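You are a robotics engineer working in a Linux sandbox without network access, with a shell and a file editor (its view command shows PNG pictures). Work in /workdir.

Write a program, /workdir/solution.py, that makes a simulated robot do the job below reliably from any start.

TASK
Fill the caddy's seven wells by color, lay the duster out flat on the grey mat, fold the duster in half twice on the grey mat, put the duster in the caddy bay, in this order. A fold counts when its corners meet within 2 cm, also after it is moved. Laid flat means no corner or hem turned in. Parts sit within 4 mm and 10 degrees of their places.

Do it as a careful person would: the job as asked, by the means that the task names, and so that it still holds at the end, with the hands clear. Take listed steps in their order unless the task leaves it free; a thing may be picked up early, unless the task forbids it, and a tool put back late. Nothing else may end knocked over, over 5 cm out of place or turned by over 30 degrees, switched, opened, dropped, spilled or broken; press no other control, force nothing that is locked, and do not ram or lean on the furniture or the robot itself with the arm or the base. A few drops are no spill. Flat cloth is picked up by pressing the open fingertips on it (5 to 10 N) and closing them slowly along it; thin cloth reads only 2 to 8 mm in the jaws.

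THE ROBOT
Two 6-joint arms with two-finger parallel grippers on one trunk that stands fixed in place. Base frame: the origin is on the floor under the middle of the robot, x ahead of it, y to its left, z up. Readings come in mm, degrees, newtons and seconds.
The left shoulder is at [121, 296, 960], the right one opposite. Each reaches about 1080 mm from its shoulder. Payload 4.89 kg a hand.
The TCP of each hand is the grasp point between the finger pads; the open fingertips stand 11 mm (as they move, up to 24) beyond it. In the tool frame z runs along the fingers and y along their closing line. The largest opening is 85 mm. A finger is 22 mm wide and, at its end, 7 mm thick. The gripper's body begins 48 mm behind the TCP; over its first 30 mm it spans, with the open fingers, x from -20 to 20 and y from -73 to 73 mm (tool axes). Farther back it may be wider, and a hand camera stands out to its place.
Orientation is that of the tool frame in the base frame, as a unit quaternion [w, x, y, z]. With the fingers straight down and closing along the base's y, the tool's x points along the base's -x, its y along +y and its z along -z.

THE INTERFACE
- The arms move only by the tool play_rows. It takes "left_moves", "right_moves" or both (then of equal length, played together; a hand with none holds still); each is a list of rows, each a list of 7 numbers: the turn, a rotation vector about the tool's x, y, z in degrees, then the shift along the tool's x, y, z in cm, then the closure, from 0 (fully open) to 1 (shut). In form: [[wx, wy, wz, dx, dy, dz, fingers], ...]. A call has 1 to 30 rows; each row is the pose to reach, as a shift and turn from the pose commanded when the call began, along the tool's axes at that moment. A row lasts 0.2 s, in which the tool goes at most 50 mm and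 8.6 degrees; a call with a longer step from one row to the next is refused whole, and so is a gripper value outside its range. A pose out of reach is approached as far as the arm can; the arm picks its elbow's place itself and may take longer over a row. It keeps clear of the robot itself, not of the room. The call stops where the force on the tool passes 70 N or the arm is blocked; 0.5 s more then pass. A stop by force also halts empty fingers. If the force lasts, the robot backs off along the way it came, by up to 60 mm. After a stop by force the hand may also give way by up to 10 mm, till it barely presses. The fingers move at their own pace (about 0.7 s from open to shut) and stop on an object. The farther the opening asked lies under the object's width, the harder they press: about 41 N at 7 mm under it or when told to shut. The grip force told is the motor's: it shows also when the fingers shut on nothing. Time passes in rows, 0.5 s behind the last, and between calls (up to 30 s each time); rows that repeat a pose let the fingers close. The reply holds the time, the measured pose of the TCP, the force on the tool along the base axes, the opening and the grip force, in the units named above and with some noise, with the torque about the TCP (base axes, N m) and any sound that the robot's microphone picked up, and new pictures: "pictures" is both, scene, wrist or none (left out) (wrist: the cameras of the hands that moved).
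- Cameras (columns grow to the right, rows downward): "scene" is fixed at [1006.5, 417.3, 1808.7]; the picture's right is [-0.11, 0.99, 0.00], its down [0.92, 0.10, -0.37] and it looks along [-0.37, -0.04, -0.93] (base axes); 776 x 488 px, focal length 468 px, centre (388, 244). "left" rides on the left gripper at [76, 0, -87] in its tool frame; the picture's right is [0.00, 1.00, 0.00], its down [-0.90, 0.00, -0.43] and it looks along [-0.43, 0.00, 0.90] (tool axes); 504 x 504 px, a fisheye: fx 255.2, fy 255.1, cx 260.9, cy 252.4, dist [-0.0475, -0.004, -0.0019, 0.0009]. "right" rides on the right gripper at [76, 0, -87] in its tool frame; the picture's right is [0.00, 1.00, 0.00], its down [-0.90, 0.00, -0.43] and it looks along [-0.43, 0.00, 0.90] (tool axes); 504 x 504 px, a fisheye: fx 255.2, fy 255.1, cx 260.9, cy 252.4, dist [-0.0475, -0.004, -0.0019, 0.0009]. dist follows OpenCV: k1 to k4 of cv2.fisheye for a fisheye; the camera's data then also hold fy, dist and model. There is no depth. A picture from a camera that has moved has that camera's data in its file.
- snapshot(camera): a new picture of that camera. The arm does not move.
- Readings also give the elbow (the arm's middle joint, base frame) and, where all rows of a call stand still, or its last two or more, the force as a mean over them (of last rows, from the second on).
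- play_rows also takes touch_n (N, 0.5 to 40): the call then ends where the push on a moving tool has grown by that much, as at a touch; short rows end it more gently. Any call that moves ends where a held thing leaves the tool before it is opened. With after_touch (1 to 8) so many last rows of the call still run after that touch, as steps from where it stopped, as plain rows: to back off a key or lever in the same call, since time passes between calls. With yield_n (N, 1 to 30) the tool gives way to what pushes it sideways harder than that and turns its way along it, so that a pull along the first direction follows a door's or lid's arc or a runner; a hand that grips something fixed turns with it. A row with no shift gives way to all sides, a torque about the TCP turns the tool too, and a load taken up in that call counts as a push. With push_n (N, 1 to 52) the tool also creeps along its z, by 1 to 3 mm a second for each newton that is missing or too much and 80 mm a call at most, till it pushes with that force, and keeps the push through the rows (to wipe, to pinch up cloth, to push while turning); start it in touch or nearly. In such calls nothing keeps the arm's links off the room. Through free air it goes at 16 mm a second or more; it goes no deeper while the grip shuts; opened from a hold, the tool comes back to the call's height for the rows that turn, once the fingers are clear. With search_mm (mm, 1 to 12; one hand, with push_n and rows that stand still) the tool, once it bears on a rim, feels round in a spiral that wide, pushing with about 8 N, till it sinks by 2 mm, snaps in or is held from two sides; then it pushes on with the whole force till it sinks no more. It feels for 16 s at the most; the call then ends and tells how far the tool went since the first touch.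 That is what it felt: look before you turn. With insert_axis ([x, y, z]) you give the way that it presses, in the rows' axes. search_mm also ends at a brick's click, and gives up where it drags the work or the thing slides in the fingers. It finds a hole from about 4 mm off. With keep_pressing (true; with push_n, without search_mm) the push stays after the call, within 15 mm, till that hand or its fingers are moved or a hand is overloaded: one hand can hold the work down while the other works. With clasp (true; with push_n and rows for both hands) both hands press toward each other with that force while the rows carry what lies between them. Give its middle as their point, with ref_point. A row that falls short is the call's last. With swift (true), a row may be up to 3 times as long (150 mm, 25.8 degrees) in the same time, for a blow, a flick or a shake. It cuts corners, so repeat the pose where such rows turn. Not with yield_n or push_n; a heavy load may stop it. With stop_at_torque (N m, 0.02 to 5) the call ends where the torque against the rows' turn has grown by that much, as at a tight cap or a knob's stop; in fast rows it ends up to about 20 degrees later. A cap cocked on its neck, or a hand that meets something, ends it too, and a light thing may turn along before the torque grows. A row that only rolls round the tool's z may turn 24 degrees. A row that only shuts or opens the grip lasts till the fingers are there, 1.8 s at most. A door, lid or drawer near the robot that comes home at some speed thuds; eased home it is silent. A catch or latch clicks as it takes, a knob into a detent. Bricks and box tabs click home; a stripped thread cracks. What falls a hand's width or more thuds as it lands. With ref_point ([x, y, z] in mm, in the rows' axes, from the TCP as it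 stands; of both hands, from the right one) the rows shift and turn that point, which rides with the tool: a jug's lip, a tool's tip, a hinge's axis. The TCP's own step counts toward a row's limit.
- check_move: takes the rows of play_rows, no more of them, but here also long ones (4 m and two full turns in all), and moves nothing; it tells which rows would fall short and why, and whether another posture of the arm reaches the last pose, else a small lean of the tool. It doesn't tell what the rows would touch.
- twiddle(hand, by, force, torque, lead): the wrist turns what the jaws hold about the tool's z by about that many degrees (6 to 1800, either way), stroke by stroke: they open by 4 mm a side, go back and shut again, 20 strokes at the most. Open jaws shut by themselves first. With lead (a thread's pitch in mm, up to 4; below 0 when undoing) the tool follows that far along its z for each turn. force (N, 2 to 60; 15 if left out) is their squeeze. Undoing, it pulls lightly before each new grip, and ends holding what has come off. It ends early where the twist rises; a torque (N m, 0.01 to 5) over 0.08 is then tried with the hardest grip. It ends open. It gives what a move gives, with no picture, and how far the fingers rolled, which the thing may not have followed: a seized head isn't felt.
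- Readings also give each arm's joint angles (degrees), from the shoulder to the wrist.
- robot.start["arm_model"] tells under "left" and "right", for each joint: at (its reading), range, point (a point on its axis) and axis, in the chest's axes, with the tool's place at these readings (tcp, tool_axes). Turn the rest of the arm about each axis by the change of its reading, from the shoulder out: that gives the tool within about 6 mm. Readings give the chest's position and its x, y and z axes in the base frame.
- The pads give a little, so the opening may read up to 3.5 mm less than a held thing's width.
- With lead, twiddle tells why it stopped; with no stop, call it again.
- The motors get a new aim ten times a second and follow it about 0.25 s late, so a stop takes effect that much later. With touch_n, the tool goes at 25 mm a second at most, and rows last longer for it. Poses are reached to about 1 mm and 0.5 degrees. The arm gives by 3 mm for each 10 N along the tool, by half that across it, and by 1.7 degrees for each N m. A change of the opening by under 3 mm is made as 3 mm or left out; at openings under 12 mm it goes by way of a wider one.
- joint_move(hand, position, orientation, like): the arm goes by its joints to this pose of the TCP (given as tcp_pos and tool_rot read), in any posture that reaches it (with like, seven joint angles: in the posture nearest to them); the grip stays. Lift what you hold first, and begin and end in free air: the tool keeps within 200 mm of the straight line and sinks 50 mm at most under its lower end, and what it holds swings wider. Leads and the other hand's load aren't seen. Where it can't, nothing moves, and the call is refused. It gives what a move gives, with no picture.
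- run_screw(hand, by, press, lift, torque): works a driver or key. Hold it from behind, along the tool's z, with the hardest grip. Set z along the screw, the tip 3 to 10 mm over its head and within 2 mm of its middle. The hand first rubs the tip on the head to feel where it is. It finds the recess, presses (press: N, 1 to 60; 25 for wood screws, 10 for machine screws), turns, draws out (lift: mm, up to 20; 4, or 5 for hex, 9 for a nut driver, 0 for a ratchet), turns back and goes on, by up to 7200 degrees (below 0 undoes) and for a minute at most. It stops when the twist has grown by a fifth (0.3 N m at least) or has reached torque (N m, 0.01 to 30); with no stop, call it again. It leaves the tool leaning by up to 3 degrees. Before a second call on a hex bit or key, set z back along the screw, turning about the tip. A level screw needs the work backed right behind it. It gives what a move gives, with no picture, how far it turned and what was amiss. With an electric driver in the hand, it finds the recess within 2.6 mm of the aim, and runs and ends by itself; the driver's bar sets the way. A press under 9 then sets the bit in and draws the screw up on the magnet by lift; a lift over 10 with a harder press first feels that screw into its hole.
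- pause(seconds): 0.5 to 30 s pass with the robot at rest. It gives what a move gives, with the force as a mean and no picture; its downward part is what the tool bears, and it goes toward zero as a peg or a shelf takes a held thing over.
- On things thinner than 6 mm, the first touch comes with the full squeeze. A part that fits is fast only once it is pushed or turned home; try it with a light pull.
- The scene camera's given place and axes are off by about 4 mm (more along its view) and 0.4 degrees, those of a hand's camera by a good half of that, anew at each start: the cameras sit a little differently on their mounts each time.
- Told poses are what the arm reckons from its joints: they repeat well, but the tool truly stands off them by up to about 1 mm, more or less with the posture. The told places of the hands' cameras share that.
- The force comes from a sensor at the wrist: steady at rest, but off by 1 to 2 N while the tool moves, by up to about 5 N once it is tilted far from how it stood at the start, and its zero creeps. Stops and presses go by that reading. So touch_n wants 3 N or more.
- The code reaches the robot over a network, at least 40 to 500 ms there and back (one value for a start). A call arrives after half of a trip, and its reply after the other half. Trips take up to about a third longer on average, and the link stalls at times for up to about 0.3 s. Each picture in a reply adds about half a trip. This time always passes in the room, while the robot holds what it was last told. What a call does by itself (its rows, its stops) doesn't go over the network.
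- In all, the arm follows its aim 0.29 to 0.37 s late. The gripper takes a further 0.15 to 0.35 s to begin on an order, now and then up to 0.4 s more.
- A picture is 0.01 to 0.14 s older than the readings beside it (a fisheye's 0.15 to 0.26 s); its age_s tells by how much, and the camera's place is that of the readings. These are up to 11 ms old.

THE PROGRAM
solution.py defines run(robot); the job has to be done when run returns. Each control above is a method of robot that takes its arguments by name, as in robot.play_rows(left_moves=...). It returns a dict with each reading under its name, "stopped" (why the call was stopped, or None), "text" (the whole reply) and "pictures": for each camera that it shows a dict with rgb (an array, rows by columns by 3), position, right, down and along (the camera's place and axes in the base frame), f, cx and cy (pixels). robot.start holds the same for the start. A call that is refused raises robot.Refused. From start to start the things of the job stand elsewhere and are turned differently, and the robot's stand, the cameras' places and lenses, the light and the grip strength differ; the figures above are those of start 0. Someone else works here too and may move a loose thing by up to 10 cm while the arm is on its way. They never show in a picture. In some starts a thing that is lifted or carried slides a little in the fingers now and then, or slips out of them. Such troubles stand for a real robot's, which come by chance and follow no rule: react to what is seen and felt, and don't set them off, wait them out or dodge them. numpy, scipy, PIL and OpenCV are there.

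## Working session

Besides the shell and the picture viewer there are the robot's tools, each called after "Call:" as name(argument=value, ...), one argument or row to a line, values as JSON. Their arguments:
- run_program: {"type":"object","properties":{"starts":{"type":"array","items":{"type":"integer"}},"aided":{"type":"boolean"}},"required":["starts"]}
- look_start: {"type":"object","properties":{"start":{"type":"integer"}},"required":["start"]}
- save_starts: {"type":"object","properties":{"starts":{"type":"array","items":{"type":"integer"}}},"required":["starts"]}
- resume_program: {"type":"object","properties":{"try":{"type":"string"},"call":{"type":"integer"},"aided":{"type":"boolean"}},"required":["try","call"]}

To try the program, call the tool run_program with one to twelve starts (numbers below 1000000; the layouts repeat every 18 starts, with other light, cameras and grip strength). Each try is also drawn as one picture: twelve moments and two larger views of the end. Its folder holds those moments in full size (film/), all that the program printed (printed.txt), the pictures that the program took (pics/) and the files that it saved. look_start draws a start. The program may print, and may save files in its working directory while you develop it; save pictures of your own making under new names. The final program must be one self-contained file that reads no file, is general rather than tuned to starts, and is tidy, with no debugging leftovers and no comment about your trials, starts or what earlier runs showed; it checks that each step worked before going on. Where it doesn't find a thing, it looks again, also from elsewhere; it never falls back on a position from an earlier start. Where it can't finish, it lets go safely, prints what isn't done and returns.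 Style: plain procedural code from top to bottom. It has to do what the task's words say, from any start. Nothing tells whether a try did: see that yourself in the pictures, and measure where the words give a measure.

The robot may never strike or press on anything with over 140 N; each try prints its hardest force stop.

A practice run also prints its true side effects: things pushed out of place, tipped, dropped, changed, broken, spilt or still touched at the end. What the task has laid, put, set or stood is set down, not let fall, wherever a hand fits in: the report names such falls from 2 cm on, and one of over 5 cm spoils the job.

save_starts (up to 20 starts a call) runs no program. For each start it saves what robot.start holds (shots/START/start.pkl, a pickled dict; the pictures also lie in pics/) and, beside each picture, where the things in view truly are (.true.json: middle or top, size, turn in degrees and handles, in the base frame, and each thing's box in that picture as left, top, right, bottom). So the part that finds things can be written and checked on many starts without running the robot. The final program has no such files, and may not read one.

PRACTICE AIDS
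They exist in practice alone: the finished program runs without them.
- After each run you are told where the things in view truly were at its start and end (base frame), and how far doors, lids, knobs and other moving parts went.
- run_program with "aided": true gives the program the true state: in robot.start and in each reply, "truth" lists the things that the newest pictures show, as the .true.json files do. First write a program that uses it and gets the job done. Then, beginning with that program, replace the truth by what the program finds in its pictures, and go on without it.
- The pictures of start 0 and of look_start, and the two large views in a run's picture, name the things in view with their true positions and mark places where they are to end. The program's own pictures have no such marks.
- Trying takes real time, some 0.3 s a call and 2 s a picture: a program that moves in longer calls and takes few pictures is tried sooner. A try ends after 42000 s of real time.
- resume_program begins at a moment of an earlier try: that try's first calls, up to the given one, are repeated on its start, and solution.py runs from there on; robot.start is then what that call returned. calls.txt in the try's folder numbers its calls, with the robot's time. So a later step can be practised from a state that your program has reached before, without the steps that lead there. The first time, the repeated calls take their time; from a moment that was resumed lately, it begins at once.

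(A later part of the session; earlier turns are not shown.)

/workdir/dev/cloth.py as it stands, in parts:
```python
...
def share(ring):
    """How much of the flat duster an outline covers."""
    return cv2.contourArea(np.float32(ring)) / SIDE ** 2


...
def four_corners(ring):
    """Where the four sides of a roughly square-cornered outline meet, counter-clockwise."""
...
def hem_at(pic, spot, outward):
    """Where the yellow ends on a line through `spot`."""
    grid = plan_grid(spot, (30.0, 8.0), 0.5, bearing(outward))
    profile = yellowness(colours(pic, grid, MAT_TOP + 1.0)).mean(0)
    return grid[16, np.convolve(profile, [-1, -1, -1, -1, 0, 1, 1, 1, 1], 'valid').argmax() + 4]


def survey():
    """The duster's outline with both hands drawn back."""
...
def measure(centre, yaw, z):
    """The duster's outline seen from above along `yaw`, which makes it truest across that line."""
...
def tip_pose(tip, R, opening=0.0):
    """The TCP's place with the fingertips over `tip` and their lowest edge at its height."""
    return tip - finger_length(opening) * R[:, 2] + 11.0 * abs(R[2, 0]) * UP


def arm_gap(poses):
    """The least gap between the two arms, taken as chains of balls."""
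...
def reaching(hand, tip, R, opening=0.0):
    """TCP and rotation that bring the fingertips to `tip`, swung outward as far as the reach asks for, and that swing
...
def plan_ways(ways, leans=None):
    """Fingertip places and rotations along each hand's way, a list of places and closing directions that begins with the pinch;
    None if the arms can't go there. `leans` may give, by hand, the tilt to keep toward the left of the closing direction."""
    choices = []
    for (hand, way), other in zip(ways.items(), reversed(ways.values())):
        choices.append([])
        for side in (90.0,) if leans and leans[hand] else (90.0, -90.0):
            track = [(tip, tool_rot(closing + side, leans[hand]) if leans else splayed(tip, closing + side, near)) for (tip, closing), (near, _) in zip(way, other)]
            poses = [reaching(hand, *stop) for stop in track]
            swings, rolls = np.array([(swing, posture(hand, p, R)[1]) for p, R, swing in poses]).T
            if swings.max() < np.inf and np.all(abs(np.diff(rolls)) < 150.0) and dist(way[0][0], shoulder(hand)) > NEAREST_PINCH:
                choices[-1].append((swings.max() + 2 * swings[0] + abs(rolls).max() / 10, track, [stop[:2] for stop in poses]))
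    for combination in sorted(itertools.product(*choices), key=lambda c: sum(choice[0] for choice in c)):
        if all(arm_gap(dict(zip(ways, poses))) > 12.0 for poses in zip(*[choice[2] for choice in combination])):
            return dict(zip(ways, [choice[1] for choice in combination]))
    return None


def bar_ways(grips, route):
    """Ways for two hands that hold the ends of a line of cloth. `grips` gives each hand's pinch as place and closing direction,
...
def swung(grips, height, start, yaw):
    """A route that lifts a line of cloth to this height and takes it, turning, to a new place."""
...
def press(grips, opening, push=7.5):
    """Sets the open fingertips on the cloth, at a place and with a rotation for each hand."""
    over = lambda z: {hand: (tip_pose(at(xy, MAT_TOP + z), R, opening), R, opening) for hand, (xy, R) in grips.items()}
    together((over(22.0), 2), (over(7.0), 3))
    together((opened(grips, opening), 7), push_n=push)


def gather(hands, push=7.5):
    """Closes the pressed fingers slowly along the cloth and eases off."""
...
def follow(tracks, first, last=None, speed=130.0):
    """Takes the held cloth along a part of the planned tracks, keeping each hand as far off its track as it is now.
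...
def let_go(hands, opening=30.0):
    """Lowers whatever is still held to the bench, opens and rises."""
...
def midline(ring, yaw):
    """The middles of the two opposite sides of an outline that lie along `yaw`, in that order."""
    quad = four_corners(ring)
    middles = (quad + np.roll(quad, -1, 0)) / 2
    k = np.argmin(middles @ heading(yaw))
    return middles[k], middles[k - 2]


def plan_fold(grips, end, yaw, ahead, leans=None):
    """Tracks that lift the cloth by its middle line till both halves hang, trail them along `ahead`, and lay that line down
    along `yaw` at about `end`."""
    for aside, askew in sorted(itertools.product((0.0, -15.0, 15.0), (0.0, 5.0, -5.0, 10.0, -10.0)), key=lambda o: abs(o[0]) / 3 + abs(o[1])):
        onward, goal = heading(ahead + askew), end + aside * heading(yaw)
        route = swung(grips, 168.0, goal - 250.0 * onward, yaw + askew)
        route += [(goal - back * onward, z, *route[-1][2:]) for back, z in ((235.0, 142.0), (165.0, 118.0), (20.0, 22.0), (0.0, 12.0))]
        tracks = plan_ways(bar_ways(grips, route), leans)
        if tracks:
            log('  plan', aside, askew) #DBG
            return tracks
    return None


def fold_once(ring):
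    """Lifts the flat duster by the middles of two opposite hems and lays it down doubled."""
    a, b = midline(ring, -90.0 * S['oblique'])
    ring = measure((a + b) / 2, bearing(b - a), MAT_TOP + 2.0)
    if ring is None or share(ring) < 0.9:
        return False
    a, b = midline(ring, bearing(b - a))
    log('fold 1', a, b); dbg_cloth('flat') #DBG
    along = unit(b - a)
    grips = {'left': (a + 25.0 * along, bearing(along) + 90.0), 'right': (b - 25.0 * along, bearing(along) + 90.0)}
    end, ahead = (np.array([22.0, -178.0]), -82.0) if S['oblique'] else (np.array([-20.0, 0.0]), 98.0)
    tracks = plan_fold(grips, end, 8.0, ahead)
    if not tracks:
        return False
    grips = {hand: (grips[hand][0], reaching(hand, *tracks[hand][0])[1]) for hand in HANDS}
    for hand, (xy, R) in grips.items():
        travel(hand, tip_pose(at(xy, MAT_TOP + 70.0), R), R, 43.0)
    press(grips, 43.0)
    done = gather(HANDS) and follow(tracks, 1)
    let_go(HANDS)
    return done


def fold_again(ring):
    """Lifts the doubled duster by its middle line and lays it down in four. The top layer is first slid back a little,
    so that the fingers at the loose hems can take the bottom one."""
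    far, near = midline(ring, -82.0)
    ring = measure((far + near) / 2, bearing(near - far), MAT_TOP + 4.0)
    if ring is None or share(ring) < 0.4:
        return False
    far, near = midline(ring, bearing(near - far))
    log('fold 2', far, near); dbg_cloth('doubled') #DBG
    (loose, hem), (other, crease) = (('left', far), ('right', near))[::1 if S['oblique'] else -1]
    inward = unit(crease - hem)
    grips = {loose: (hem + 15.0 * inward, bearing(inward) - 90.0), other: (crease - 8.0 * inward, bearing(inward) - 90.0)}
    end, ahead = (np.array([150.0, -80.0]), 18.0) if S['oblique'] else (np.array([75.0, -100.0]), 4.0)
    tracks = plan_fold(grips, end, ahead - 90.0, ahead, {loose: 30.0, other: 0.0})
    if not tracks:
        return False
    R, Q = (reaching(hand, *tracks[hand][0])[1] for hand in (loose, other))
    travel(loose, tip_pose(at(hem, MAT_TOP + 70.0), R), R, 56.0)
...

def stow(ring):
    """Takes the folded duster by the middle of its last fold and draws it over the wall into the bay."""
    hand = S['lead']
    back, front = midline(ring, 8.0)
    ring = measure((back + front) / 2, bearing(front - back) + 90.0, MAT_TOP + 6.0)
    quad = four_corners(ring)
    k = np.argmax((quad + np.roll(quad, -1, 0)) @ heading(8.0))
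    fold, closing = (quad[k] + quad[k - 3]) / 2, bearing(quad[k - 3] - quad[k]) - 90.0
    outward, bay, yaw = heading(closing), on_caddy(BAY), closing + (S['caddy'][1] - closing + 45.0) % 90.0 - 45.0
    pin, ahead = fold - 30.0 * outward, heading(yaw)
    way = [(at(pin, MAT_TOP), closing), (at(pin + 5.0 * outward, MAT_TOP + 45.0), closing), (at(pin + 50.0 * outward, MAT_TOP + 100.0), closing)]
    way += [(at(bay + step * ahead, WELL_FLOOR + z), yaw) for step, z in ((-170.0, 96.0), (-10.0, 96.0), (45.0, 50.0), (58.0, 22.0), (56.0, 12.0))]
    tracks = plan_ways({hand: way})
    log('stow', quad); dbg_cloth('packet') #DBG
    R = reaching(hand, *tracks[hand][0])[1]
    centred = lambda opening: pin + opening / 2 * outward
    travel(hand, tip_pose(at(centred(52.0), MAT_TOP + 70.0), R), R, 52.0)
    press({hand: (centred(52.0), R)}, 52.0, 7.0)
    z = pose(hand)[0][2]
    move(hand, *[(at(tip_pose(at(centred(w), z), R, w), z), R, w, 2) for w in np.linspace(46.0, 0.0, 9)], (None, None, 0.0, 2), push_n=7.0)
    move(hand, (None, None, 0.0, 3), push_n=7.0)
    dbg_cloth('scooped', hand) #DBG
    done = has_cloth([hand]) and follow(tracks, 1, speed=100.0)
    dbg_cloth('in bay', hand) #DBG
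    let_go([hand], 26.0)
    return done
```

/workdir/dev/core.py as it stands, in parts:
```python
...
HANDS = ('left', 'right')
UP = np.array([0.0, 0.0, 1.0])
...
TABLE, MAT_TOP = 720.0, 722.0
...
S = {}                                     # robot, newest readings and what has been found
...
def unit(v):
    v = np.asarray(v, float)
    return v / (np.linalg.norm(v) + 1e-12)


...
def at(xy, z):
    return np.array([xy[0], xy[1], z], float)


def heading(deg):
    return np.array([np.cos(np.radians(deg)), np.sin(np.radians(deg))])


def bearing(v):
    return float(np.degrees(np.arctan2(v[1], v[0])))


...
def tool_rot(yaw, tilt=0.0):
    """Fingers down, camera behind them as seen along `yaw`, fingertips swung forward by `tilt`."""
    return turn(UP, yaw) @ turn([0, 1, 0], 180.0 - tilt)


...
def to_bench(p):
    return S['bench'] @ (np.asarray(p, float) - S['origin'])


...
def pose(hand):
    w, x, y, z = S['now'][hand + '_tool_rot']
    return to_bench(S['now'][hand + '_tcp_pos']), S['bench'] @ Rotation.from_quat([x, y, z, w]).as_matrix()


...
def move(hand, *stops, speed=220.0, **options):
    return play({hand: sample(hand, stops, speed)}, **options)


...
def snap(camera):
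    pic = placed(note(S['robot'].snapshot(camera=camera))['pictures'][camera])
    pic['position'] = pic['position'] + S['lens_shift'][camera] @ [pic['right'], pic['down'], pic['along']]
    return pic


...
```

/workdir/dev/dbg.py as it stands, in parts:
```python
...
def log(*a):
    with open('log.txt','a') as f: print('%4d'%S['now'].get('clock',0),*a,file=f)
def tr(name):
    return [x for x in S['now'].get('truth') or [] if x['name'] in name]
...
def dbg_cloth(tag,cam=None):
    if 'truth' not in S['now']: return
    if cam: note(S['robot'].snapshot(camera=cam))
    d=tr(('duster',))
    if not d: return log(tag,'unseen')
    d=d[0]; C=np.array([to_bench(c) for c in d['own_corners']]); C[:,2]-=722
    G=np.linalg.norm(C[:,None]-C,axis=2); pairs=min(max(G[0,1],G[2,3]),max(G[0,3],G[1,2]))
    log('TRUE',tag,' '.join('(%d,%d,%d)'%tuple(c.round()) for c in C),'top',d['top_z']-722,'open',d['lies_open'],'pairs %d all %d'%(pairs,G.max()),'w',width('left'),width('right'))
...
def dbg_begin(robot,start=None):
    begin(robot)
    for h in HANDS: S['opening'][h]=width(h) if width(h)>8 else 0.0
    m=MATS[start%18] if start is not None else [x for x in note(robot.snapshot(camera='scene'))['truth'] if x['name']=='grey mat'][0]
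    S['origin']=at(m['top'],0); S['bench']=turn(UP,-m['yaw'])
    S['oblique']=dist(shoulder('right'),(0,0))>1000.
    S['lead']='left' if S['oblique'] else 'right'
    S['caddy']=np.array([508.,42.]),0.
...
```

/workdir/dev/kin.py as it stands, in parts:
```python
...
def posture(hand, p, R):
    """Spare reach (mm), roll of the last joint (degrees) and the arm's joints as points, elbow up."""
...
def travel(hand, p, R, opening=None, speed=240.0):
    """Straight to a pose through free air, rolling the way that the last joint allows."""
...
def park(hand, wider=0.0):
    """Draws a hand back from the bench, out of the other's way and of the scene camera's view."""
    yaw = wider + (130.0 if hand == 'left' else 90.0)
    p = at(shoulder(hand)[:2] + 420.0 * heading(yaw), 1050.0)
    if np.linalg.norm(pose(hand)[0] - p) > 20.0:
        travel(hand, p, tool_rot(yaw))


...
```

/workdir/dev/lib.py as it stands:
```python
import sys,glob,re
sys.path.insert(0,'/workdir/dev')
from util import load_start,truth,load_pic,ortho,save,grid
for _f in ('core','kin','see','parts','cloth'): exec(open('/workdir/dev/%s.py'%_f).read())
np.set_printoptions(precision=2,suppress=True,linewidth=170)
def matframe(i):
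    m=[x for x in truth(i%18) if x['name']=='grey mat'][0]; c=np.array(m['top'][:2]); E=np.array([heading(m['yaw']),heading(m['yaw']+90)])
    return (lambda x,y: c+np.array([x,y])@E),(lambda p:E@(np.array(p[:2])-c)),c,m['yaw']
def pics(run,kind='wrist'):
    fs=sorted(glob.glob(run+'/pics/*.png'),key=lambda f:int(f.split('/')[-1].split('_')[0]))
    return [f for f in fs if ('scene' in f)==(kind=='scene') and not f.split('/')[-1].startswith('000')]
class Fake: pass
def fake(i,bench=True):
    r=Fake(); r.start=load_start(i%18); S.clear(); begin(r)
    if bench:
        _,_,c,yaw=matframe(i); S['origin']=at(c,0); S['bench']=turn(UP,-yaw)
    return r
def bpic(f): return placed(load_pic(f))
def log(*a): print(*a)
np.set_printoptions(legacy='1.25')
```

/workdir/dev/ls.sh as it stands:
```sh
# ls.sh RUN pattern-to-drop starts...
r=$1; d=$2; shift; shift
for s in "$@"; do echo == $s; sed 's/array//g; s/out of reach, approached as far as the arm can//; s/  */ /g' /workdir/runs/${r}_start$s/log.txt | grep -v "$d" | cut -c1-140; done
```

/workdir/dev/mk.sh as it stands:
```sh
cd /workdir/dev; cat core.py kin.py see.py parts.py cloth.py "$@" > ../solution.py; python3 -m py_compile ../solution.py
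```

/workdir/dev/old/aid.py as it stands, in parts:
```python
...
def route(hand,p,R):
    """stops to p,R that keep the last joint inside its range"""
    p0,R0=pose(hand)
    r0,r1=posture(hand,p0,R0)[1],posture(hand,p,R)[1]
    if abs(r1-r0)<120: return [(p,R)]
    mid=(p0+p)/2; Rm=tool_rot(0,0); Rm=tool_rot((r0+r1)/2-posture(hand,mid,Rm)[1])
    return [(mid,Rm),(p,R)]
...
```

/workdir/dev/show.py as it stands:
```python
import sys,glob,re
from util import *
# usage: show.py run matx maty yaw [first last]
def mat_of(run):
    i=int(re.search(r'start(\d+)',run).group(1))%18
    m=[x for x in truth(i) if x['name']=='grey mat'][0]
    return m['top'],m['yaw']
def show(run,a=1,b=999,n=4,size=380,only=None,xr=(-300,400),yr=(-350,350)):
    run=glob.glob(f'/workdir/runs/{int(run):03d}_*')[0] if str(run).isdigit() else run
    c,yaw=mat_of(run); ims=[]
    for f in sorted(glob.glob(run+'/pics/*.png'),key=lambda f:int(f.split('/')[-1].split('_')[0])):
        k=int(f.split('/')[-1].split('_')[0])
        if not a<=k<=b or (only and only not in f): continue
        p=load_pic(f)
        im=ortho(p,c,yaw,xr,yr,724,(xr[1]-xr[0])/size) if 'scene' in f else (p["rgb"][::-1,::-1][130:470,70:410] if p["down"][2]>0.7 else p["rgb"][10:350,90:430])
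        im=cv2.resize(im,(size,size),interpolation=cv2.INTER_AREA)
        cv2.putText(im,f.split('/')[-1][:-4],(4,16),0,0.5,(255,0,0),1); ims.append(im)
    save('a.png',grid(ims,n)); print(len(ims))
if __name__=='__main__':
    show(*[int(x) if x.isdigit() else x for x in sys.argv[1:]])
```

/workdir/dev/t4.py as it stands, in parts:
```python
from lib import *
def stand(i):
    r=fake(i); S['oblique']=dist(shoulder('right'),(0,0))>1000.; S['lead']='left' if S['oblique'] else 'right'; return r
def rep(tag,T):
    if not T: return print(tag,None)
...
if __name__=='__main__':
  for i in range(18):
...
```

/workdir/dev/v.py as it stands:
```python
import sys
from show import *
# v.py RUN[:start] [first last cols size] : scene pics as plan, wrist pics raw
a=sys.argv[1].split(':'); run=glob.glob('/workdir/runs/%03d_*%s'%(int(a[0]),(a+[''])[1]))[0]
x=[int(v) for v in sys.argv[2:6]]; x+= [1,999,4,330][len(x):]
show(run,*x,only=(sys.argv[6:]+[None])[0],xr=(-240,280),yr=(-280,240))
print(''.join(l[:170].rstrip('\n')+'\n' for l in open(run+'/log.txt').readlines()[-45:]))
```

```bash
cd /workdir/runs; for r in 030 031 046; do echo == $r; cat ${r}_start3/log.txt ${r}_start3/printed.txt 2>/dev/null | grep -v SHORT | cut -c1-130; done; awk '/^def scoop2/{p=1} /^def run/{p=0} p' 031_start3/solution.py | head -24; awk '/^def run/{p=1} p' 046_start3/solution.py; cd ../dev; python3 v.py 31:3 41 999 5 300 >/dev/null
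```

```text
== 030
 122   scoop touch 5.8 end 0.1 f 7.7 w 0.0 True
 122 scooped w 29.6 0.0 (-147,-106,1) (137,-95,6) (150,-92,8) (-144,-105,1) top 20.0 open 0.48
 123 1 w 29.6 0.0 (-147,-106,1) (145,-98,4) (150,-94,3) (-144,-105,1) top 20.0 open 0.49
 126 2 w 29.6 0.0 (-147,-106,1) (145,-98,4) (150,-94,3) (-144,-105,1) top 20.0 open 0.49
 128 3 w 29.6 0.0 (-147,-106,1) (145,-98,4) (150,-94,3) (-144,-105,1) top 20.0 open 0.49
 132 open w 29.6 40.1 (-147,-106,1) (145,-98,4) (150,-94,3) (-144,-105,1) top 20.0 open 0.49
 149 end w 29.6 40.1 (-147,-106,1) (145,-98,4) (150,-94,3) (-144,-105,1) top 20.0 open 0.49
== 031
 121   d 0 F 8.1 lever 38 z 0.1
 123   d 1 F 7.6 lever 36 z -0.1
 126   d 1.5 F 8.2 lever 21 z -0.2
 128   d 2 F 8.1 lever -16 z -0.1
 131   d 2.5 F 6.8 lever -25 z 0.5
 134   d 3 F 8.6 lever -20 z 0.5
 136   d 4 F 8.6 lever -26 z 1.3
 139   d 2.0 F 9.1 lever -31 z 0.1
 142   scoop 32.0 44.0 2.0 F 7.2 lever 4 z 2.4 3.6 True
 142 scooped w 29.6 3.6 (-144,-108,1) (145,-79,16) (150,-86,1) (-144,-105,1) top 24.0 open 0.47
 144 lift w 29.6 2.1 (-139,-109,1) (141,-83,45) (152,-90,1) (-144,-106,1) top 52.0 open 0.47
 157   pressed F 7.5 lever -24 z -0.0
 160   scoop 32.0 44.0 2.5 F 6.6 lever 6 z 4.0 7.6 True
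 160 scooped w 29.6 7.6 (-120,-130,1) (163,-82,1) (152,-95,4) (-134,-93,5) top 20.0 open 0.47
 162 lift w 29.6 2.1 (-124,-127,14) (163,-82,1) (152,-95,4) (-134,-93,27) top 52.0 open 0.47
 171 end w 29.6 30.4 (-128,-133,1) (160,-86,4) (152,-95,5) (-142,-97,4) top 20.0 open 0.49
== 046
 112 start w 29.6 46.0 (-149,-112,1) (146,-104,4) (152,-105,4) (-146,-111,1) top 16.0 open 0.5
 123 [0.08 0.43 1.06]
 126 60 w 85.1 60.8 (-142,-118,1) (150,-98,13) (153,-98,14) (-138,-117,1) top 17.0 open 0.49
 129 40 w 85.1 40.1 (-136,-121,1) (147,-94,27) (149,-91,26) (-134,-119,1) top 27.0 open 0.47
 132 20 w 85.1 19.2 (-127,-126,1) (142,-94,32) (145,-91,28) (-126,-123,1) top 32.0 open 0.45
 139 0 w 85.1 4.4 (-118,-131,1) (144,-96,33) (146,-97,23) (-119,-127,1) top 33.0 open 0.43
 142 up w 85.1 2.9 (-116,-132,1) (137,-89,81) (138,-90,72) (-118,-127,1) top 81.0 open 0.42
 144 up w 85.1 2.9 (-92,-132,1) (108,-61,162) (109,-62,153) (-94,-127,1) top 162.0 open 0.34
def scoop2(h,hem,f,bite=32.,w=44.,d=2.0,push=8.,rows=10,z=722.,R0=None,probe=False,maxroll=8.):
    pin=at(hem+f*bite,z); F=at(f,0); A=np.cross(UP,F)
    R0=grip_rot(h,pin,bearing(f)) if R0 is None else R0
    def stop(w,d,dz=0):
        R=turn(A,-min(maxroll,np.degrees(np.arctan2(d,w+7))))@R0
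        y=R[:,1]*np.sign(R[:,1]@F)
        return tip_pose(pin+(2+dz)*UP-y*w/2,R,w),R,w
    travel(h,*stop(w,d,70)); move(h,stop(w,d,14),(None,None,None,3))
    t0=torque(h); f0=force(h)
    move(h,(*stop(w,d,-8),4),touch_n=4)
    dz=pose(h)[0][2]-stop(w,d)[0][2]
    share=lambda:'F %.1f lever %.0f z %.1f'%((force(h)-f0)[2],-1000*((torque(h)-t0)@A)/(force(h)-f0)[2],pose(h)[0][2]-stop(w,d)[0][2])
    if probe:
        for dd in (0,1,1.5,2,2.5,3,4,d):
            p,R,_=stop(w,dd); move(h,(at(p,pose(h)[0][2]),R,w,2),(None,None,None,7),push_n=push); log('  d',dd,share())
    else:
        move(h,(None,None,w,5),push_n=push); log('  pressed',share())
    zz=pose(h)[0][2]
    ok=move(h,*[(at(stop(w*t,d)[0],zz),*stop(w*t,d)[1:]) for t in np.linspace(1,0,rows+1)[1:]],(None,None,0.,2),push_n=push)
    if not ok: move(h,(None,None,0.,1),(None,None,0.,3),push_n=push)
    log('  scoop',bite,w,d,share(),width(h),ok)
    return pose(h)[1]


def run(robot):
    setup(robot)
    h='right'; g='left'
    C=corners('start'); c=(C[1]+C[2])/2+[2,0]; d=heading(136.)
    watch(g,c,30.)
    R=tool_rot(136.,0.); P=tip_pose(at(c+d*25,722),R,82.)
    travel(h,P+60*UP,R,82.); move(h,(P+20*UP,),(P+5*UP,None,None,3)); move(h,(None,None,None,6),push_n=4.); snap(h)
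    log(pose(h)[0]-P)
    for w in (60,40,20,0):
        move(h,(None,None,w,4),(None,None,None,2),push_n=4.); corners(w,h)
    p=pose(h)[0]; move(h,(p+at(d*10,50),R,None,4),(None,None,None,2)); corners('up',h); snap(g)
    move(h,(p+at(d*50,130),R,None,4),(None,None,None,2)); corners('up',g)
```

```bash
cd /workdir/dev; cp cloth.py old_cloth_1.txt; python3 - <<'E'
s=open('cloth.py').read()
s=s.replace("""        for side in (90.0,) if leans and leans[hand] else (90.0, -90.0):
            track = [(tip, tool_rot(closing + side, leans[hand]) if leans else""","""        for side in (90.0, -90.0):
            track = [(tip, tool_rot(closing + side, leans[hand] * side / 90.0) if leans else""")
s=s.replace("def plan_fold(grips, end, yaw, ahead, leans=None):","def plan_fold(grips, end, yaw, ahead, drop, leans=None):")
s=s.replace("""        route = swung(grips, 168.0, goal - 250.0 * onward, yaw + askew)
        route += [(goal - back * onward, z, *route[-1][2:]) for back, z in ((235.0, 142.0), (165.0, 118.0), (20.0, 22.0), (0.0, 12.0))]""",
"""        route = swung(grips, drop + 35.0, goal - 270.0 * onward, yaw + askew)
        route += [(goal - back * onward, z, *route[-1][2:]) for back, z in ((260.0, drop), (150.0, drop - 32.0), (20.0, 22.0), (0.0, 12.0))]""")
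old=s[s.index("def fold_once("):s.index("def stow(")]
new='''def fold_once(ring):
    """Lifts the flat duster by the middles of two opposite hems and lays it down doubled, the lower half a little longer."""
    a, b = midline(ring, -90.0 * S['oblique'])
    ring = measure((a + b) / 2, bearing(b - a), MAT_TOP + 2.0)
    if ring is None or share(ring) < 0.9:
        return False
    a, b = midline(ring, bearing(b - a))
    log('fold 1', a, b); dbg_cloth('flat') #DBG
    along, aside, yaw = unit(b - a), V.get('step', 9.0) / 2 * heading(bearing(b - a) + 90.0), 8.0 if S['oblique'] else -8.0
    grips = {'left': (a + 25.0 * along + aside, bearing(along) + 90.0), 'right': (b - 25.0 * along + aside, bearing(along) + 90.0)}
    tracks = plan_fold(grips, np.array([2.5 * yaw, -178.0]), yaw, yaw - 90.0, 138.0)
    if not tracks:
        return False
    grips = {hand: (grips[hand][0], reaching(hand, *tracks[hand][0])[1]) for hand in HANDS}
    for hand, (xy, R) in grips.items():
        travel(hand, tip_pose(at(xy, MAT_TOP + 70.0), R), R, 43.0)
    press(grips, 43.0)
    done = gather(HANDS) and follow(tracks, 1)
    let_go(HANDS)
    return done


def fold_again(ring):
    """Lifts the doubled duster by its middle line and lays it down in four. The fingers at the loose hems lean,
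    so that they bear on the strip by which the lower half is longer."""
    hem, crease = midline(ring, -90.0)
    ring = measure((hem + crease) / 2, bearing(crease - hem), MAT_TOP + 4.0)
    if ring is None or share(ring) < 0.4:
        return False
    hem, crease = midline(ring, bearing(crease - hem))
    log('fold 2', hem, crease); dbg_cloth('doubled') #DBG
    far, near = sorted(HANDS, key=lambda hand: hand != S['lead'])
    inward, opening = unit(crease - hem), V.get('w', 44.0)
    grips = {far: (hem + V.get('n', 9.0) * inward, bearing(inward) - 90.0), near: (crease - V.get('o', 14.0) * inward, bearing(inward) - 90.0)}
    ahead = 18.0 if S['oblique'] else -18.0
    tracks = plan_fold(grips, np.array([150.0 if S['oblique'] else 100.0, ahead * 1.2 - 102.0]), ahead - np.copysign(90.0, ahead), ahead, 125.0, {far: V.get('ln', 8.0), near: -V.get('lo', 22.0)})
    if not tracks:
        return False
    grips = {hand: (grips[hand][0], reaching(hand, *tracks[hand][0])[1]) for hand in (far, near)}
    for hand, (xy, R) in grips.items():
        travel(hand, tip_pose(at(xy, MAT_TOP + 70.0), R), R, opening)
        move(hand, (tip_pose(at(xy, MAT_TOP + 22.0), R, opening), R), (None, None, None, 1))
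    seen = hem_at(snap(far), hem, -inward)
    log('  hem', (seen - hem) @ inward, [np.degrees(np.arccos(-R[2, 2])).round() for _, R in grips.values()]) #DBG
    grips[far] = grips[far][0] + seen - hem, grips[far][1]
    press(grips, opening)
    dbg_cloth('pressed', far) #DBG
    done = gather(HANDS)
    dbg_cloth('gathered', far); snap(near) #DBG
    done = done and follow(tracks, 1, 6)
    dbg_cloth('hanging', far) #DBG
    done = done and follow(tracks, 6)
    dbg_cloth('down', far) #DBG
    let_go(HANDS)
    return done


'''
s=s.replace(old,new)
open('cloth.py','w').write(s)
E
cat > t8.py <<'E'
from t4 import *
V={}
def rep(T):
    if not T: return print(None)
    P={h:[reaching(h,*s) for s in t] for h,t in T.items()}
    for h in P: print('  ',h,[(s,int(posture(h,p,R)[1])) for p,R,s in P[h]])
    print('   gap',[int(arm_gap({'left':x[:2],'right':y[:2]})) for x,y in zip(P['left'],P['right'])])
for i in (5,9,1):
    stand(i); yaw=8. if S['oblique'] else -8.
    c=np.array([2.5*yaw,-178.]); inward=heading(yaw-90); hem=c-153*inward
    far, near = sorted(HANDS, key=lambda hand: hand != S['lead'])
    grips = {far: (hem + 9.0 * inward, bearing(inward) - 90.0), near: (c - 14.0 * inward, bearing(inward) - 90.0)}
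    ahead = 18.0 if S['oblique'] else -18.0
    print(i); rep(plan_fold(grips, np.array([150.0 if S['oblique'] else 100.0, ahead * 1.2 - 102.0]), ahead - np.copysign(90.0, ahead), ahead, 125.0, {far: 8.0, near: -22.0}))
    if i!=5: rep(plan_fold({'left':(np.array([-124.,-50]),90.),'right':(np.array([124.,-50]),90.)},c,yaw,yaw-90,138.))
E
python3 t8.py
```

```text
5
  plan 0.0 0.0
   left [(0, 24), (0, 24), (0, 23), (0, 22), (0, 20), (0, 18), (0, 20), (0, 32), (0, 43), (0, 45)]
   right [(0, -2), (0, -2), (0, -1), (0, 0), (0, 0), (0, 0), (0, 1), (0, 8), (0, 16), (0, 18)]
   gap [40, 40, 40, 40, 37, 12, 18, 40, 40, 40]
9
  plan 0.0 0.0
   left [(0, 26), (0, 26), (0, 20), (0, 14), (0, 7), (0, 1), (0, 2), (0, 11), (0, 21), (0, 22)]
   right [(0, -19), (0, -19), (0, -24), (0, -28), (0, -32), (3, -36), (0, -36), (0, -30), (0, -21), (0, -20)]
   gap [40, 40, 40, 40, 40, 36, 40, 40, 40, 40]
  plan 0.0 0.0
   left [(0, -68), (0, -68), (0, -70), (0, -73), (6, -76), (15, -78), (12, -78), (0, -76), (0, -74), (0, -74)]
   right [(0, 86), (0, 86), (0, 85), (0, 83), (0, 82), (0, 80), (0, 80), (0, 78), (0, 76), (0, 75)]
   gap [148, 148, 148, 147, 153, 161, 158, 148, 148, 148]
1
  plan 0.0 0.0
   left [(0, 15), (0, 15), (0, 8), (0, 1), (0, -4), (0, -11), (0, -10), (0, 0), (0, 11), (0, 13)]
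   right [(0, -29), (0, -29), (0, -33), (6, -37), (12, -41), (18, -44), (15, -44), (0, -40), (0, -32), (0, -31)]
   gap [40, 40, 40, 32, 28, 26, 27, 40, 40, 40]
  plan 0.0 0.0
   left [(0, -78), (0, -78), (0, -81), (0, -83), (0, -85), (3, -87), (0, -87), (0, -87), (0, -86), (0, -86)]
   right [(0, 75), (0, 75), (0, 74), (0, 72), (0, 71), (0, 70), (0, 70), (0, 67), (0, 62), (0, 61)]
   gap [148, 148, 148, 147, 147, 149, 148, 148, 148, 148]
```

```bash
cd /workdir/dev; cat > e2.py <<'E'


def run(robot):
    dbg_begin(robot)
    try:
        log(fold_once(survey()))
        log(fold_again(survey()))
        ring=survey(); log(share(ring),four_corners(ring).round().tolist())
    except Trouble as e: log(e)
E
sh mk.sh dbg.py e2.py
```

```text
(no output)
```

Call:
resume_program(
  try="066_start9",
  call=61,
  aided=true,
)

```text
start 9: the program ran to its end; ended at 290 s after 45 calls; force stops 0; side effects: none; picture: runs/076_start9/film.png
truly, at the start (base frame, mm): paint pot middle [837.0, -380.0, 746.0], turned 84.0 degrees; paint pot middle [1025.0, -562.0, 746.0], turned 155.0 degrees; paint pot middle [904.0, -407.0, 746.0], turned 91.0 degrees; wax stick middle [984.0, -450.0, 745.0], turned -4.0 degrees; wax stick middle [886.0, -360.0, 745.0], turned -100.0 degrees; wax stick middle [1026.0, -389.0, 745.0], turned -118.0 degrees; wax stick middle [878.0, -458.0, 745.0], turned -95.0 degrees; duster middle [693.0, -421.0, 735.0], its own corners [[646.0, -349.0, 721.0], [598.0, -427.0, 720.0], [822.0, -448.0, 721.0], [801.0, -345.0, 722.0]], 34% lying open; grey mat top [798.0, -125.0, 722.0], turned -90.0 degrees; caddy bay top [686.0, -633.0, 726.0], turned -90.0 degrees; touch-up caddy middle [748.0, -633.0, 738.0], turned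 -90.0 degrees; work shorts middle [768.0, 230.0, 746.0], its own corners (two of the hem, then the upper outer ends) [[845.0, 202.0, 721.0], [668.0, 194.0, 721.0], [779.0, 234.0, 741.0], [789.0, 205.0, 748.0]], the middle of its top edge [840.0, 189.0, 744.0], 21% lying open
truly, at the end (base frame, mm): paint pot middle [837.0, -380.0, 746.0], turned 84.0 degrees; paint pot middle [1025.0, -562.0, 746.0], turned 155.0 degrees; paint pot middle [904.0, -407.0, 746.0], turned 91.0 degrees; wax stick middle [984.0, -450.0, 745.0], turned -4.0 degrees; wax stick middle [886.0, -360.0, 745.0], turned -100.0 degrees; wax stick middle [1026.0, -389.0, 745.0], turned -118.0 degrees; wax stick middle [878.0, -458.0, 745.0], turned -95.0 degrees; duster middle [687.0, -159.0, 727.0], its own corners [[783.0, -121.0, 732.0], [781.0, -135.0, 723.0], [728.0, -68.0, 723.0], [745.0, -75.0, 723.0]], 30% lying open; grey mat top [798.0, -125.0, 722.0], turned -90.0 degrees; caddy bay top [686.0, -633.0, 726.0], turned -90.0 degrees
```

```bash
cd /workdir; sh dev/ls.sh 076 'doubled\|flat' 9; cd dev; python3 v.py 76:9 100 999 5 300 >/dev/null
```

```text
== 9
 169 TRUE survey (-144,89,13) (146,89,10) (151,-203,6) (-140,-203,5) top 13.0 open 0.99 pairs 291 all 415 w 60.0 59.6
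 179 fold 1 [-140.78 -54.73] [154.8 -59.21]
 179 plan 0.0 0.0
 203 gathered [(7.5, 6.0), (7.9, 2.0)] 
 218 True
 226 TRUE survey (-154,-28,7) (134,-71,14) (141,-70,1) (-151,-37,1) top 15.0 open 0.51 pairs 14 all 298 w 30.0 30.0
 234 fold 2 [ -6.24 -48.85] [ -25.04 -197.97]
 234 plan 0.0 0.0
 245 hem -2.999999999999979 [8.0, 22.0]
 250 TRUE pressed (-154,-28,6) (134,-71,14) (141,-70,1) (-151,-37,1) top 14.0 open 0.51 pairs 14 all 298 w 44.0 44.0
 260 gathered [(7.6, 4.0), (8.3, 2.0)] 
 262 TRUE gathered (-136,-30,9) (116,-67,12) (138,-78,1) (-151,-43,1) top 23.0 open 0.48 pairs 26 all 291 w 2.0 2.0
 266 TRUE hanging (-156,33,28) (-109,13,38) (-124,-56,1) (-140,-41,1) top 177.0 open 0.09 pairs 52 all 98 w 2.0 2.0
 271 TRUE down (-4,-14,9) (10,-17,1) (-57,-70,1) (-49,-53,1) top 30.0 open 0.28 pairs 18 all 85 w 2.4 2.0
 281 True
 289 TRUE survey (-4,-15,10) (10,-17,1) (-57,-70,1) (-50,-53,1) top 26.0 open 0.3 pairs 18 all 85 w 30.0 30.0
 289 0.28702438363184707 [[101.0, -190.0], [143.0, -53.0], [-25.0, -3.0], [-60.0, -171.0]]
```

View /workdir/my/a.png

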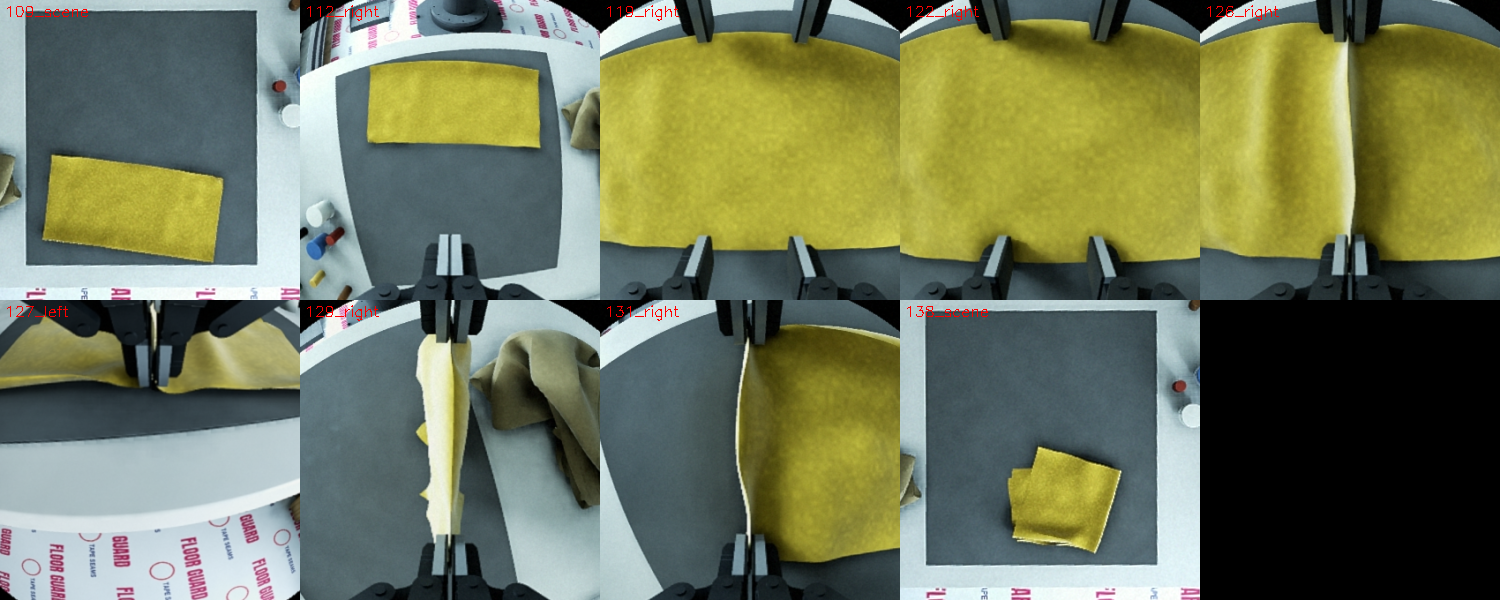

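```bash
cd /workdir/dev; sed -n '79,81p' ../runs/076_start9/calls.txt; cat > e5.py <<'E'


def run(robot):
    dbg_begin(robot,9)
    h='right'
    xy=np.array([98.,-200.]); R=tool_rot(82.)
    travel(h,tip_pose(at(xy,790.),R),R,50.)
    press({h:(xy,R)},50.); gather([h])
    move(h,(tip_pose(at(xy+[30,0],745.),R),R),(tip_pose(at(xy+[270,-20],745.),R),R),(tip_pose(at(xy+[270,-20],730.),R),R),speed=120.)
    let_go([h]); park(h); dbg_cloth('dragged','scene')
    d=tr(('duster',))[0]; C=np.array([to_bench(c)[:2] for c in d['own_corners']])
    u=unit(C[2]-C[3]); xy=C[2]-60*u+22*heading(bearing(u)-90); R=tool_rot(bearing(u)+90)
    log(xy)
    travel(h,tip_pose(at(xy,790.),R),R,44.)
    press({h:(xy,R)},44.); gather([h]); dbg_cloth('gathered',h)
    move(h,(pose(h)[0]+60*UP,)); dbg_cloth('up',h)
E
sh mk.sh dbg.py e5.py
```

```text
79 226.6 s play_rows
80 226.9 s snapshot
81 230.2 s play_rows
```

Call:
resume_program(
  try="076_start9",
  call=80,
  aided=true,
)

```text
start 9: the program ran to its end; ended at 269 s after 19 calls; force stops 0; side effects: tu cloth is still touched; picture: runs/077_start9/film.png
truly, at the start (base frame, mm): paint pot middle [837.0, -380.0, 746.0], turned 84.0 degrees; paint pot middle [1025.0, -562.0, 746.0], turned 155.0 degrees; paint pot middle [904.0, -407.0, 746.0], turned 91.0 degrees; wax stick middle [984.0, -450.0, 745.0], turned -4.0 degrees; wax stick middle [886.0, -360.0, 745.0], turned -100.0 degrees; wax stick middle [1026.0, -389.0, 745.0], turned -118.0 degrees; wax stick middle [878.0, -458.0, 745.0], turned -95.0 degrees; duster middle [693.0, -421.0, 735.0], its own corners [[646.0, -349.0, 721.0], [598.0, -427.0, 720.0], [822.0, -448.0, 721.0], [801.0, -345.0, 722.0]], 34% lying open; grey mat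 top [798.0, -125.0, 722.0], turned -90.0 degrees; caddy bay top [686.0, -633.0, 726.0], turned -90.0 degrees; touch-up caddy middle [748.0, -633.0, 738.0], turned -90.0 degrees; work shorts middle [768.0, 230.0, 746.0], its own corners (two of the hem, then the upper outer ends) [[845.0, 202.0, 721.0], [668.0, 194.0, 721.0], [779.0, 234.0, 741.0], [789.0, 205.0, 748.0]], the middle of its top edge [840.0, 189.0, 744.0], 21% lying open
truly, at the end (base frame, mm): paint pot middle [837.0, -380.0, 746.0], turned 84.0 degrees; paint pot middle [1025.0, -562.0, 746.0], turned 155.0 degrees; paint pot middle [904.0, -407.0, 746.0], turned 91.0 degrees; wax stick middle [984.0, -450.0, 745.0], turned -4.0 degrees; wax stick middle [886.0, -360.0, 745.0], turned -100.0 degrees; wax stick middle [1026.0, -389.0, 745.0], turned -118.0 degrees; wax stick middle [878.0, -458.0, 745.0], turned -95.0 degrees; duster middle [627.0, -387.0, 735.0], its own corners [[689.0, -254.0, 729.0], [675.0, -451.0, 736.0], [710.0, -491.0, 721.0], [652.0, -229.0, 723.0]], 45% lying open; grey mat top [798.0, -125.0, 722.0], turned -90.0 degrees; caddy bay top [686.0, -633.0, 726.0], turned -90.0 degrees; touch-up caddy middle [748.0, -633.0, 738.0], turned -90.0 degrees
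```

```bash
cd /workdir; sh dev/ls.sh 077 'doubled\|flat' 9
```

```text
== 9
 239 gathered [(8.0, 8.8)] 
 252 TRUE dragged (98,-152,9) (384,-100,11) (379,-92,-1) (92,-157,1) top 23.0 open 0.49 pairs 15 all 297 w 30.0 30.0
 252 [ 325.34 -126.71]
 264 gathered [(7.7, 9.2)] 
 266 TRUE gathered (112,-135,7) (365,-102,11) (359,-92,-1) (104,-146,1) top 28.0 open 0.45 pairs 16 all 264 w 30.0 9.2
 268 TRUE up (129,-109,7) (325,-123,15) (366,-88,-1) (104,-146,1) top 80.0 open 0.45 pairs 56 all 268 w 30.0 9.2
```

```bash
cd /workdir/dev; python3 - <<'E'
s=open('cloth.py').read()
old=s[s.index("def plan_fold("):s.index("def fold_once(")]
new='''def plan_fold(grips, end, yaw, ahead, steps, leans=None):
    """Tracks that lift the cloth by its middle line till both halves hang, trail them along `ahead` through `steps`
    (way left, height), and lay that line down along `yaw` at about `end`."""
    for aside, askew in sorted(itertools.product((0.0, -15.0, 15.0), (0.0, 5.0, -5.0, 10.0, -10.0)), key=lambda o: abs(o[0]) / 3 + abs(o[1])):
        onward, goal = heading(ahead + askew), end + aside * heading(yaw)
        route = swung(grips, 165.0, goal - (steps[0][0] + 5.0) * onward, yaw + askew)
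        route += [(goal - back * onward, z, *route[-1][2:]) for back, z in (*steps, (20.0, 22.0), (0.0, 12.0))]
        tracks = plan_ways(bar_ways(grips, route), leans)
        if tracks:
            log('  plan', aside, askew) #DBG
            return tracks
    return None


'''
s=s.replace(old,new)
s=s.replace("""    along, aside, yaw = unit(b - a), V.get('step', 9.0) / 2 * heading(bearing(b - a) + 90.0), 8.0 if S['oblique'] else -8.0
    grips = {'left': (a + 25.0 * along + aside, bearing(along) + 90.0), 'right': (b - 25.0 * along + aside, bearing(along) + 90.0)}
    tracks = plan_fold(grips, np.array([2.5 * yaw, -178.0]), yaw, yaw - 90.0, 138.0)""","""    along = unit(b - a)
    grips = {'left': (a + 25.0 * along, bearing(along) + 90.0), 'right': (b - 25.0 * along, bearing(along) + 90.0)}
    if S['oblique']:
        tracks = plan_fold(grips, np.array([40.0, -116.0]), 0.0, 125.0, [(215.0, 118.0), (140.0, 92.0)])
    else:
        tracks = plan_fold(grips, np.array([0.0, -116.0]), 0.0, 90.0, [(180.0, 118.0), (120.0, 92.0)])""")
s=s.replace("hem, crease = midline(ring, -90.0)","hem, crease = midline(ring, 90.0)")
old=s[s.index("    far, near = sorted(HANDS, key"):s.index("    if not tracks:\n        return False\n    grips = {hand: (grips[hand][0], reaching(hand, *tracks[hand][0])[1]) for hand in (far, near)}")]
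new='''    far, near = sorted(HANDS, key=lambda hand: hand != S['lead'])
    inward, opening = unit(crease - hem), V.get('w', 44.0)
    grips = {near: (hem + V.get('n', 12.0) * inward, bearing(inward) - 90.0), far: (crease - V.get('o', 15.0) * inward, bearing(inward) - 90.0)}
    ahead = 10.0 if S['oblique'] else 0.0
    tracks = plan_fold(grips, np.array([150.0 if S['oblique'] else 100.0, -110.0]), ahead + (90.0 if far == 'right' else -90.0), ahead, [(260.0, 125.0), (150.0, 93.0)], {near: V.get('ln', 0.0), far: -V.get('lo', 25.0)})
'''
s=s.replace(old,new)
s=s.replace("seen = hem_at(snap(far), hem, -inward)","seen = hem_at(snap(near), hem, -inward)").replace("grips[far] = grips[far][0] + seen - hem, grips[far][1]","grips[near] = grips[near][0] + seen - hem, grips[near][1]")
s=s.replace("dbg_cloth('pressed', far)","dbg_cloth('pressed', near)").replace("dbg_cloth('hanging', far)","dbg_cloth('hanging', near)").replace("dbg_cloth('down', far)","dbg_cloth('down', near)")
open('cloth.py','w').write(s)
E
cat > t8.py <<'E'
from t4 import *
V={}
def rep(T):
    if not T: return print(None)
    P={h:[reaching(h,*s) for s in t] for h,t in T.items()}
    for h in P: print('  ',h,[(s,int(posture(h,p,R)[1])) for p,R,s in P[h]])
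    print('   gap',[int(arm_gap({'left':x[:2],'right':y[:2]})) for x,y in zip(P['left'],P['right'])])
for i in (5,9,1):
    stand(i); c=np.array([40.*S['oblique'],-104.]); inward=heading(90); hem=c-149*inward
    far, near = sorted(HANDS, key=lambda hand: hand != S['lead'])
    grips = {near: (hem + 12.0 * inward, bearing(inward) - 90.0), far: (c - 15.0 * inward, bearing(inward) - 90.0)}
    ahead = 10.0 if S['oblique'] else 0.0
    print(i); rep(plan_fold(grips, np.array([150.0 if S['oblique'] else 100.0, -110.0]), ahead + (90.0 if far == 'right' else -90.0), ahead, [(260.0, 125.0), (150.0, 93.0)], {near: 0., far: -25.}))
    if i==5: rep(plan_fold({'left':(np.array([-2.,85]),8.),'right':(np.array([31.,-161]),8.)},np.array([40.0, -116.0]), 0.0, 125.0, [(215.0, 118.0), (140.0, 92.0)]))
E
python3 t8.py; sh mk.sh dbg.py e2.py
```

```text
5
  plan 0.0 5.0
   left [(0, 19), (0, 19), (0, 18), (0, 16), (0, 15), (0, 12), (0, 13), (0, 24), (0, 35), (0, 36)]
   right [(0, -9), (0, -9), (0, -8), (0, -6), (3, -4), (6, -2), (3, -2), (0, 4), (0, 12), (0, 14)]
   gap [19, 19, 19, 19, 26, 12, 15, 19, 19, 19]
  plan 0.0 -5.0
   left [(0, 22), (0, 21), (0, 42), (0, 65), (0, 91), (0, 124), (0, 123), (0, 111), (0, 96), (0, 94)]
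   right [(6, -1), (6, -1), (0, 21), (0, 45), (0, 69), (0, 92), (0, 92), (0, 88), (3, 84), (39, 95)]
   gap [86, 86, 87, 93, 93, 93, 93, 93, 95, 145]
9
  plan -15.0 10.0
   left [(0, 37), (0, 37), (0, 37), (0, 36), (0, 36), (0, 35), (0, 36), (0, 43), (0, 49), (0, 50)]
   right [(0, -11), (0, -11), (0, -11), (0, -12), (0, -12), (3, -12), (0, -13), (0, -6), (0, 1), (0, 3)]
   gap [19, 19, 19, 19, 19, 13, 19, 19, 19, 19]
1
  plan 0.0 0.0
   left [(0, 26), (0, 26), (0, 22), (0, 17), (0, 13), (0, 9), (0, 9), (0, 19), (0, 29), (0, 30)]
   right [(0, 159), (0, 159), (3, 158), (12, 157), (18, 156), (27, 155), (24, 155), (12, 159), (0, 165), (6, 165)]
   gap [54, 54, 47, 29, 28, 37, 34, 23, 49, 21]
```

Call:
resume_program(
  try="066_start9",
  call=61,
  aided=true,
)

```text
start 9: the program ran to its end; ended at 292 s after 46 calls; force stops 0; side effects: none; picture: runs/078_start9/film.png
truly, at the start (base frame, mm): paint pot middle [837.0, -380.0, 746.0], turned 84.0 degrees; paint pot middle [1025.0, -562.0, 746.0], turned 155.0 degrees; paint pot middle [904.0, -407.0, 746.0], turned 91.0 degrees; wax stick middle [984.0, -450.0, 745.0], turned -4.0 degrees; wax stick middle [886.0, -360.0, 745.0], turned -100.0 degrees; wax stick middle [1026.0, -389.0, 745.0], turned -118.0 degrees; wax stick middle [878.0, -458.0, 745.0], turned -95.0 degrees; duster middle [693.0, -421.0, 735.0], its own corners [[646.0, -349.0, 721.0], [598.0, -427.0, 720.0], [822.0, -448.0, 721.0], [801.0, -345.0, 722.0]], 34% lying open; grey mat top [798.0, -125.0, 722.0], turned -90.0 degrees; caddy bay top [686.0, -633.0, 726.0], turned -90.0 degrees; touch-up caddy middle [748.0, -633.0, 738.0], turned -90.0 degrees; work shorts middle [768.0, 230.0, 746.0], its own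 corners (two of the hem, then the upper outer ends) [[845.0, 202.0, 721.0], [668.0, 194.0, 721.0], [779.0, 234.0, 741.0], [789.0, 205.0, 748.0]], the middle of its top edge [840.0, 189.0, 744.0], 21% lying open
truly, at the end (base frame, mm): paint pot middle [837.0, -380.0, 746.0], turned 84.0 degrees; paint pot middle [1025.0, -562.0, 746.0], turned 155.0 degrees; paint pot middle [904.0, -407.0, 746.0], turned 91.0 degrees; wax stick middle [984.0, -450.0, 745.0], turned -4.0 degrees; wax stick middle [886.0, -360.0, 745.0], turned -100.0 degrees; wax stick middle [1026.0, -389.0, 745.0], turned -118.0 degrees; wax stick middle [878.0, -458.0, 745.0], turned -95.0 degrees; duster middle [672.0, -156.0, 728.0], its own corners [[652.0, -54.0, 723.0], [649.0, -60.0, 723.0], [584.0, -109.0, 723.0], [585.0, -108.0, 730.0]], 30% lying open; grey mat top [798.0, -125.0, 722.0], turned -90.0 degrees; caddy bay top [686.0, -633.0, 726.0], turned -90.0 degrees
```

```bash
cd /workdir; sh dev/ls.sh 078 'doubled\|flat' 9; cd dev; python3 v.py 78:9 100 999 5 300 >/dev/null
```

```text
== 9
 169 TRUE survey (-144,89,13) (146,89,10) (151,-203,6) (-140,-203,5) top 13.0 open 0.99 pairs 291 all 415 w 60.0 59.6
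 179 fold 1 [-140.78 -54.58] [154.87 -58.75]
 179 plan 0.0 0.0
 199 gathered [(7.4, 2.0), (8.0, 2.0)] 
 213 True
 222 TRUE survey (-153,-248,-1) (144,-246,-1) (144,-245,10) (-144,-249,5) top 12.0 open 0.51 pairs 11 all 297 w 29.6 30.0
 236 fold 2 [ -2.52 -246. ] [ -2.38 -97.16]
 236 plan -15.0 10.0
 248 hem -3.999999999999963 [25.0, 0.0]
 254 TRUE pressed (-153,-248,-1) (144,-246,-1) (144,-245,10) (-144,-250,5) top 12.0 open 0.52 pairs 11 all 297 w 44.4 44.4
 264 gathered [(7.7, 5.2), (9.9, 5.2)] 
 267 TRUE gathered (-146,-244,-1) (133,-243,-1) (125,-245,10) (-126,-249,6) top 22.0 open 0.46 pairs 21 all 279 w 2.0 2.4
 271 TRUE hanging (-139,-192,1) (-123,-173,1) (-127,-235,34) (-181,-239,35) top 182.0 open 0.11 pairs 54 all 94 w 2.0 2.4
 275 TRUE down (-71,-146,1) (-65,-149,1) (-16,-214,1) (-17,-213,8) top 29.0 open 0.28 pairs 7 all 87 w 2.0 2.4
 283 True
 291 TRUE survey (-71,-146,1) (-65,-149,1) (-16,-214,1) (-17,-213,8) top 27.0 open 0.3 pairs 7 all 87 w 30.0 30.4
 291 0.288665231320212 [[134.0, -204.0], [111.0, -60.0], [-49.0, -40.0], [-32.0, -217.0]]
```

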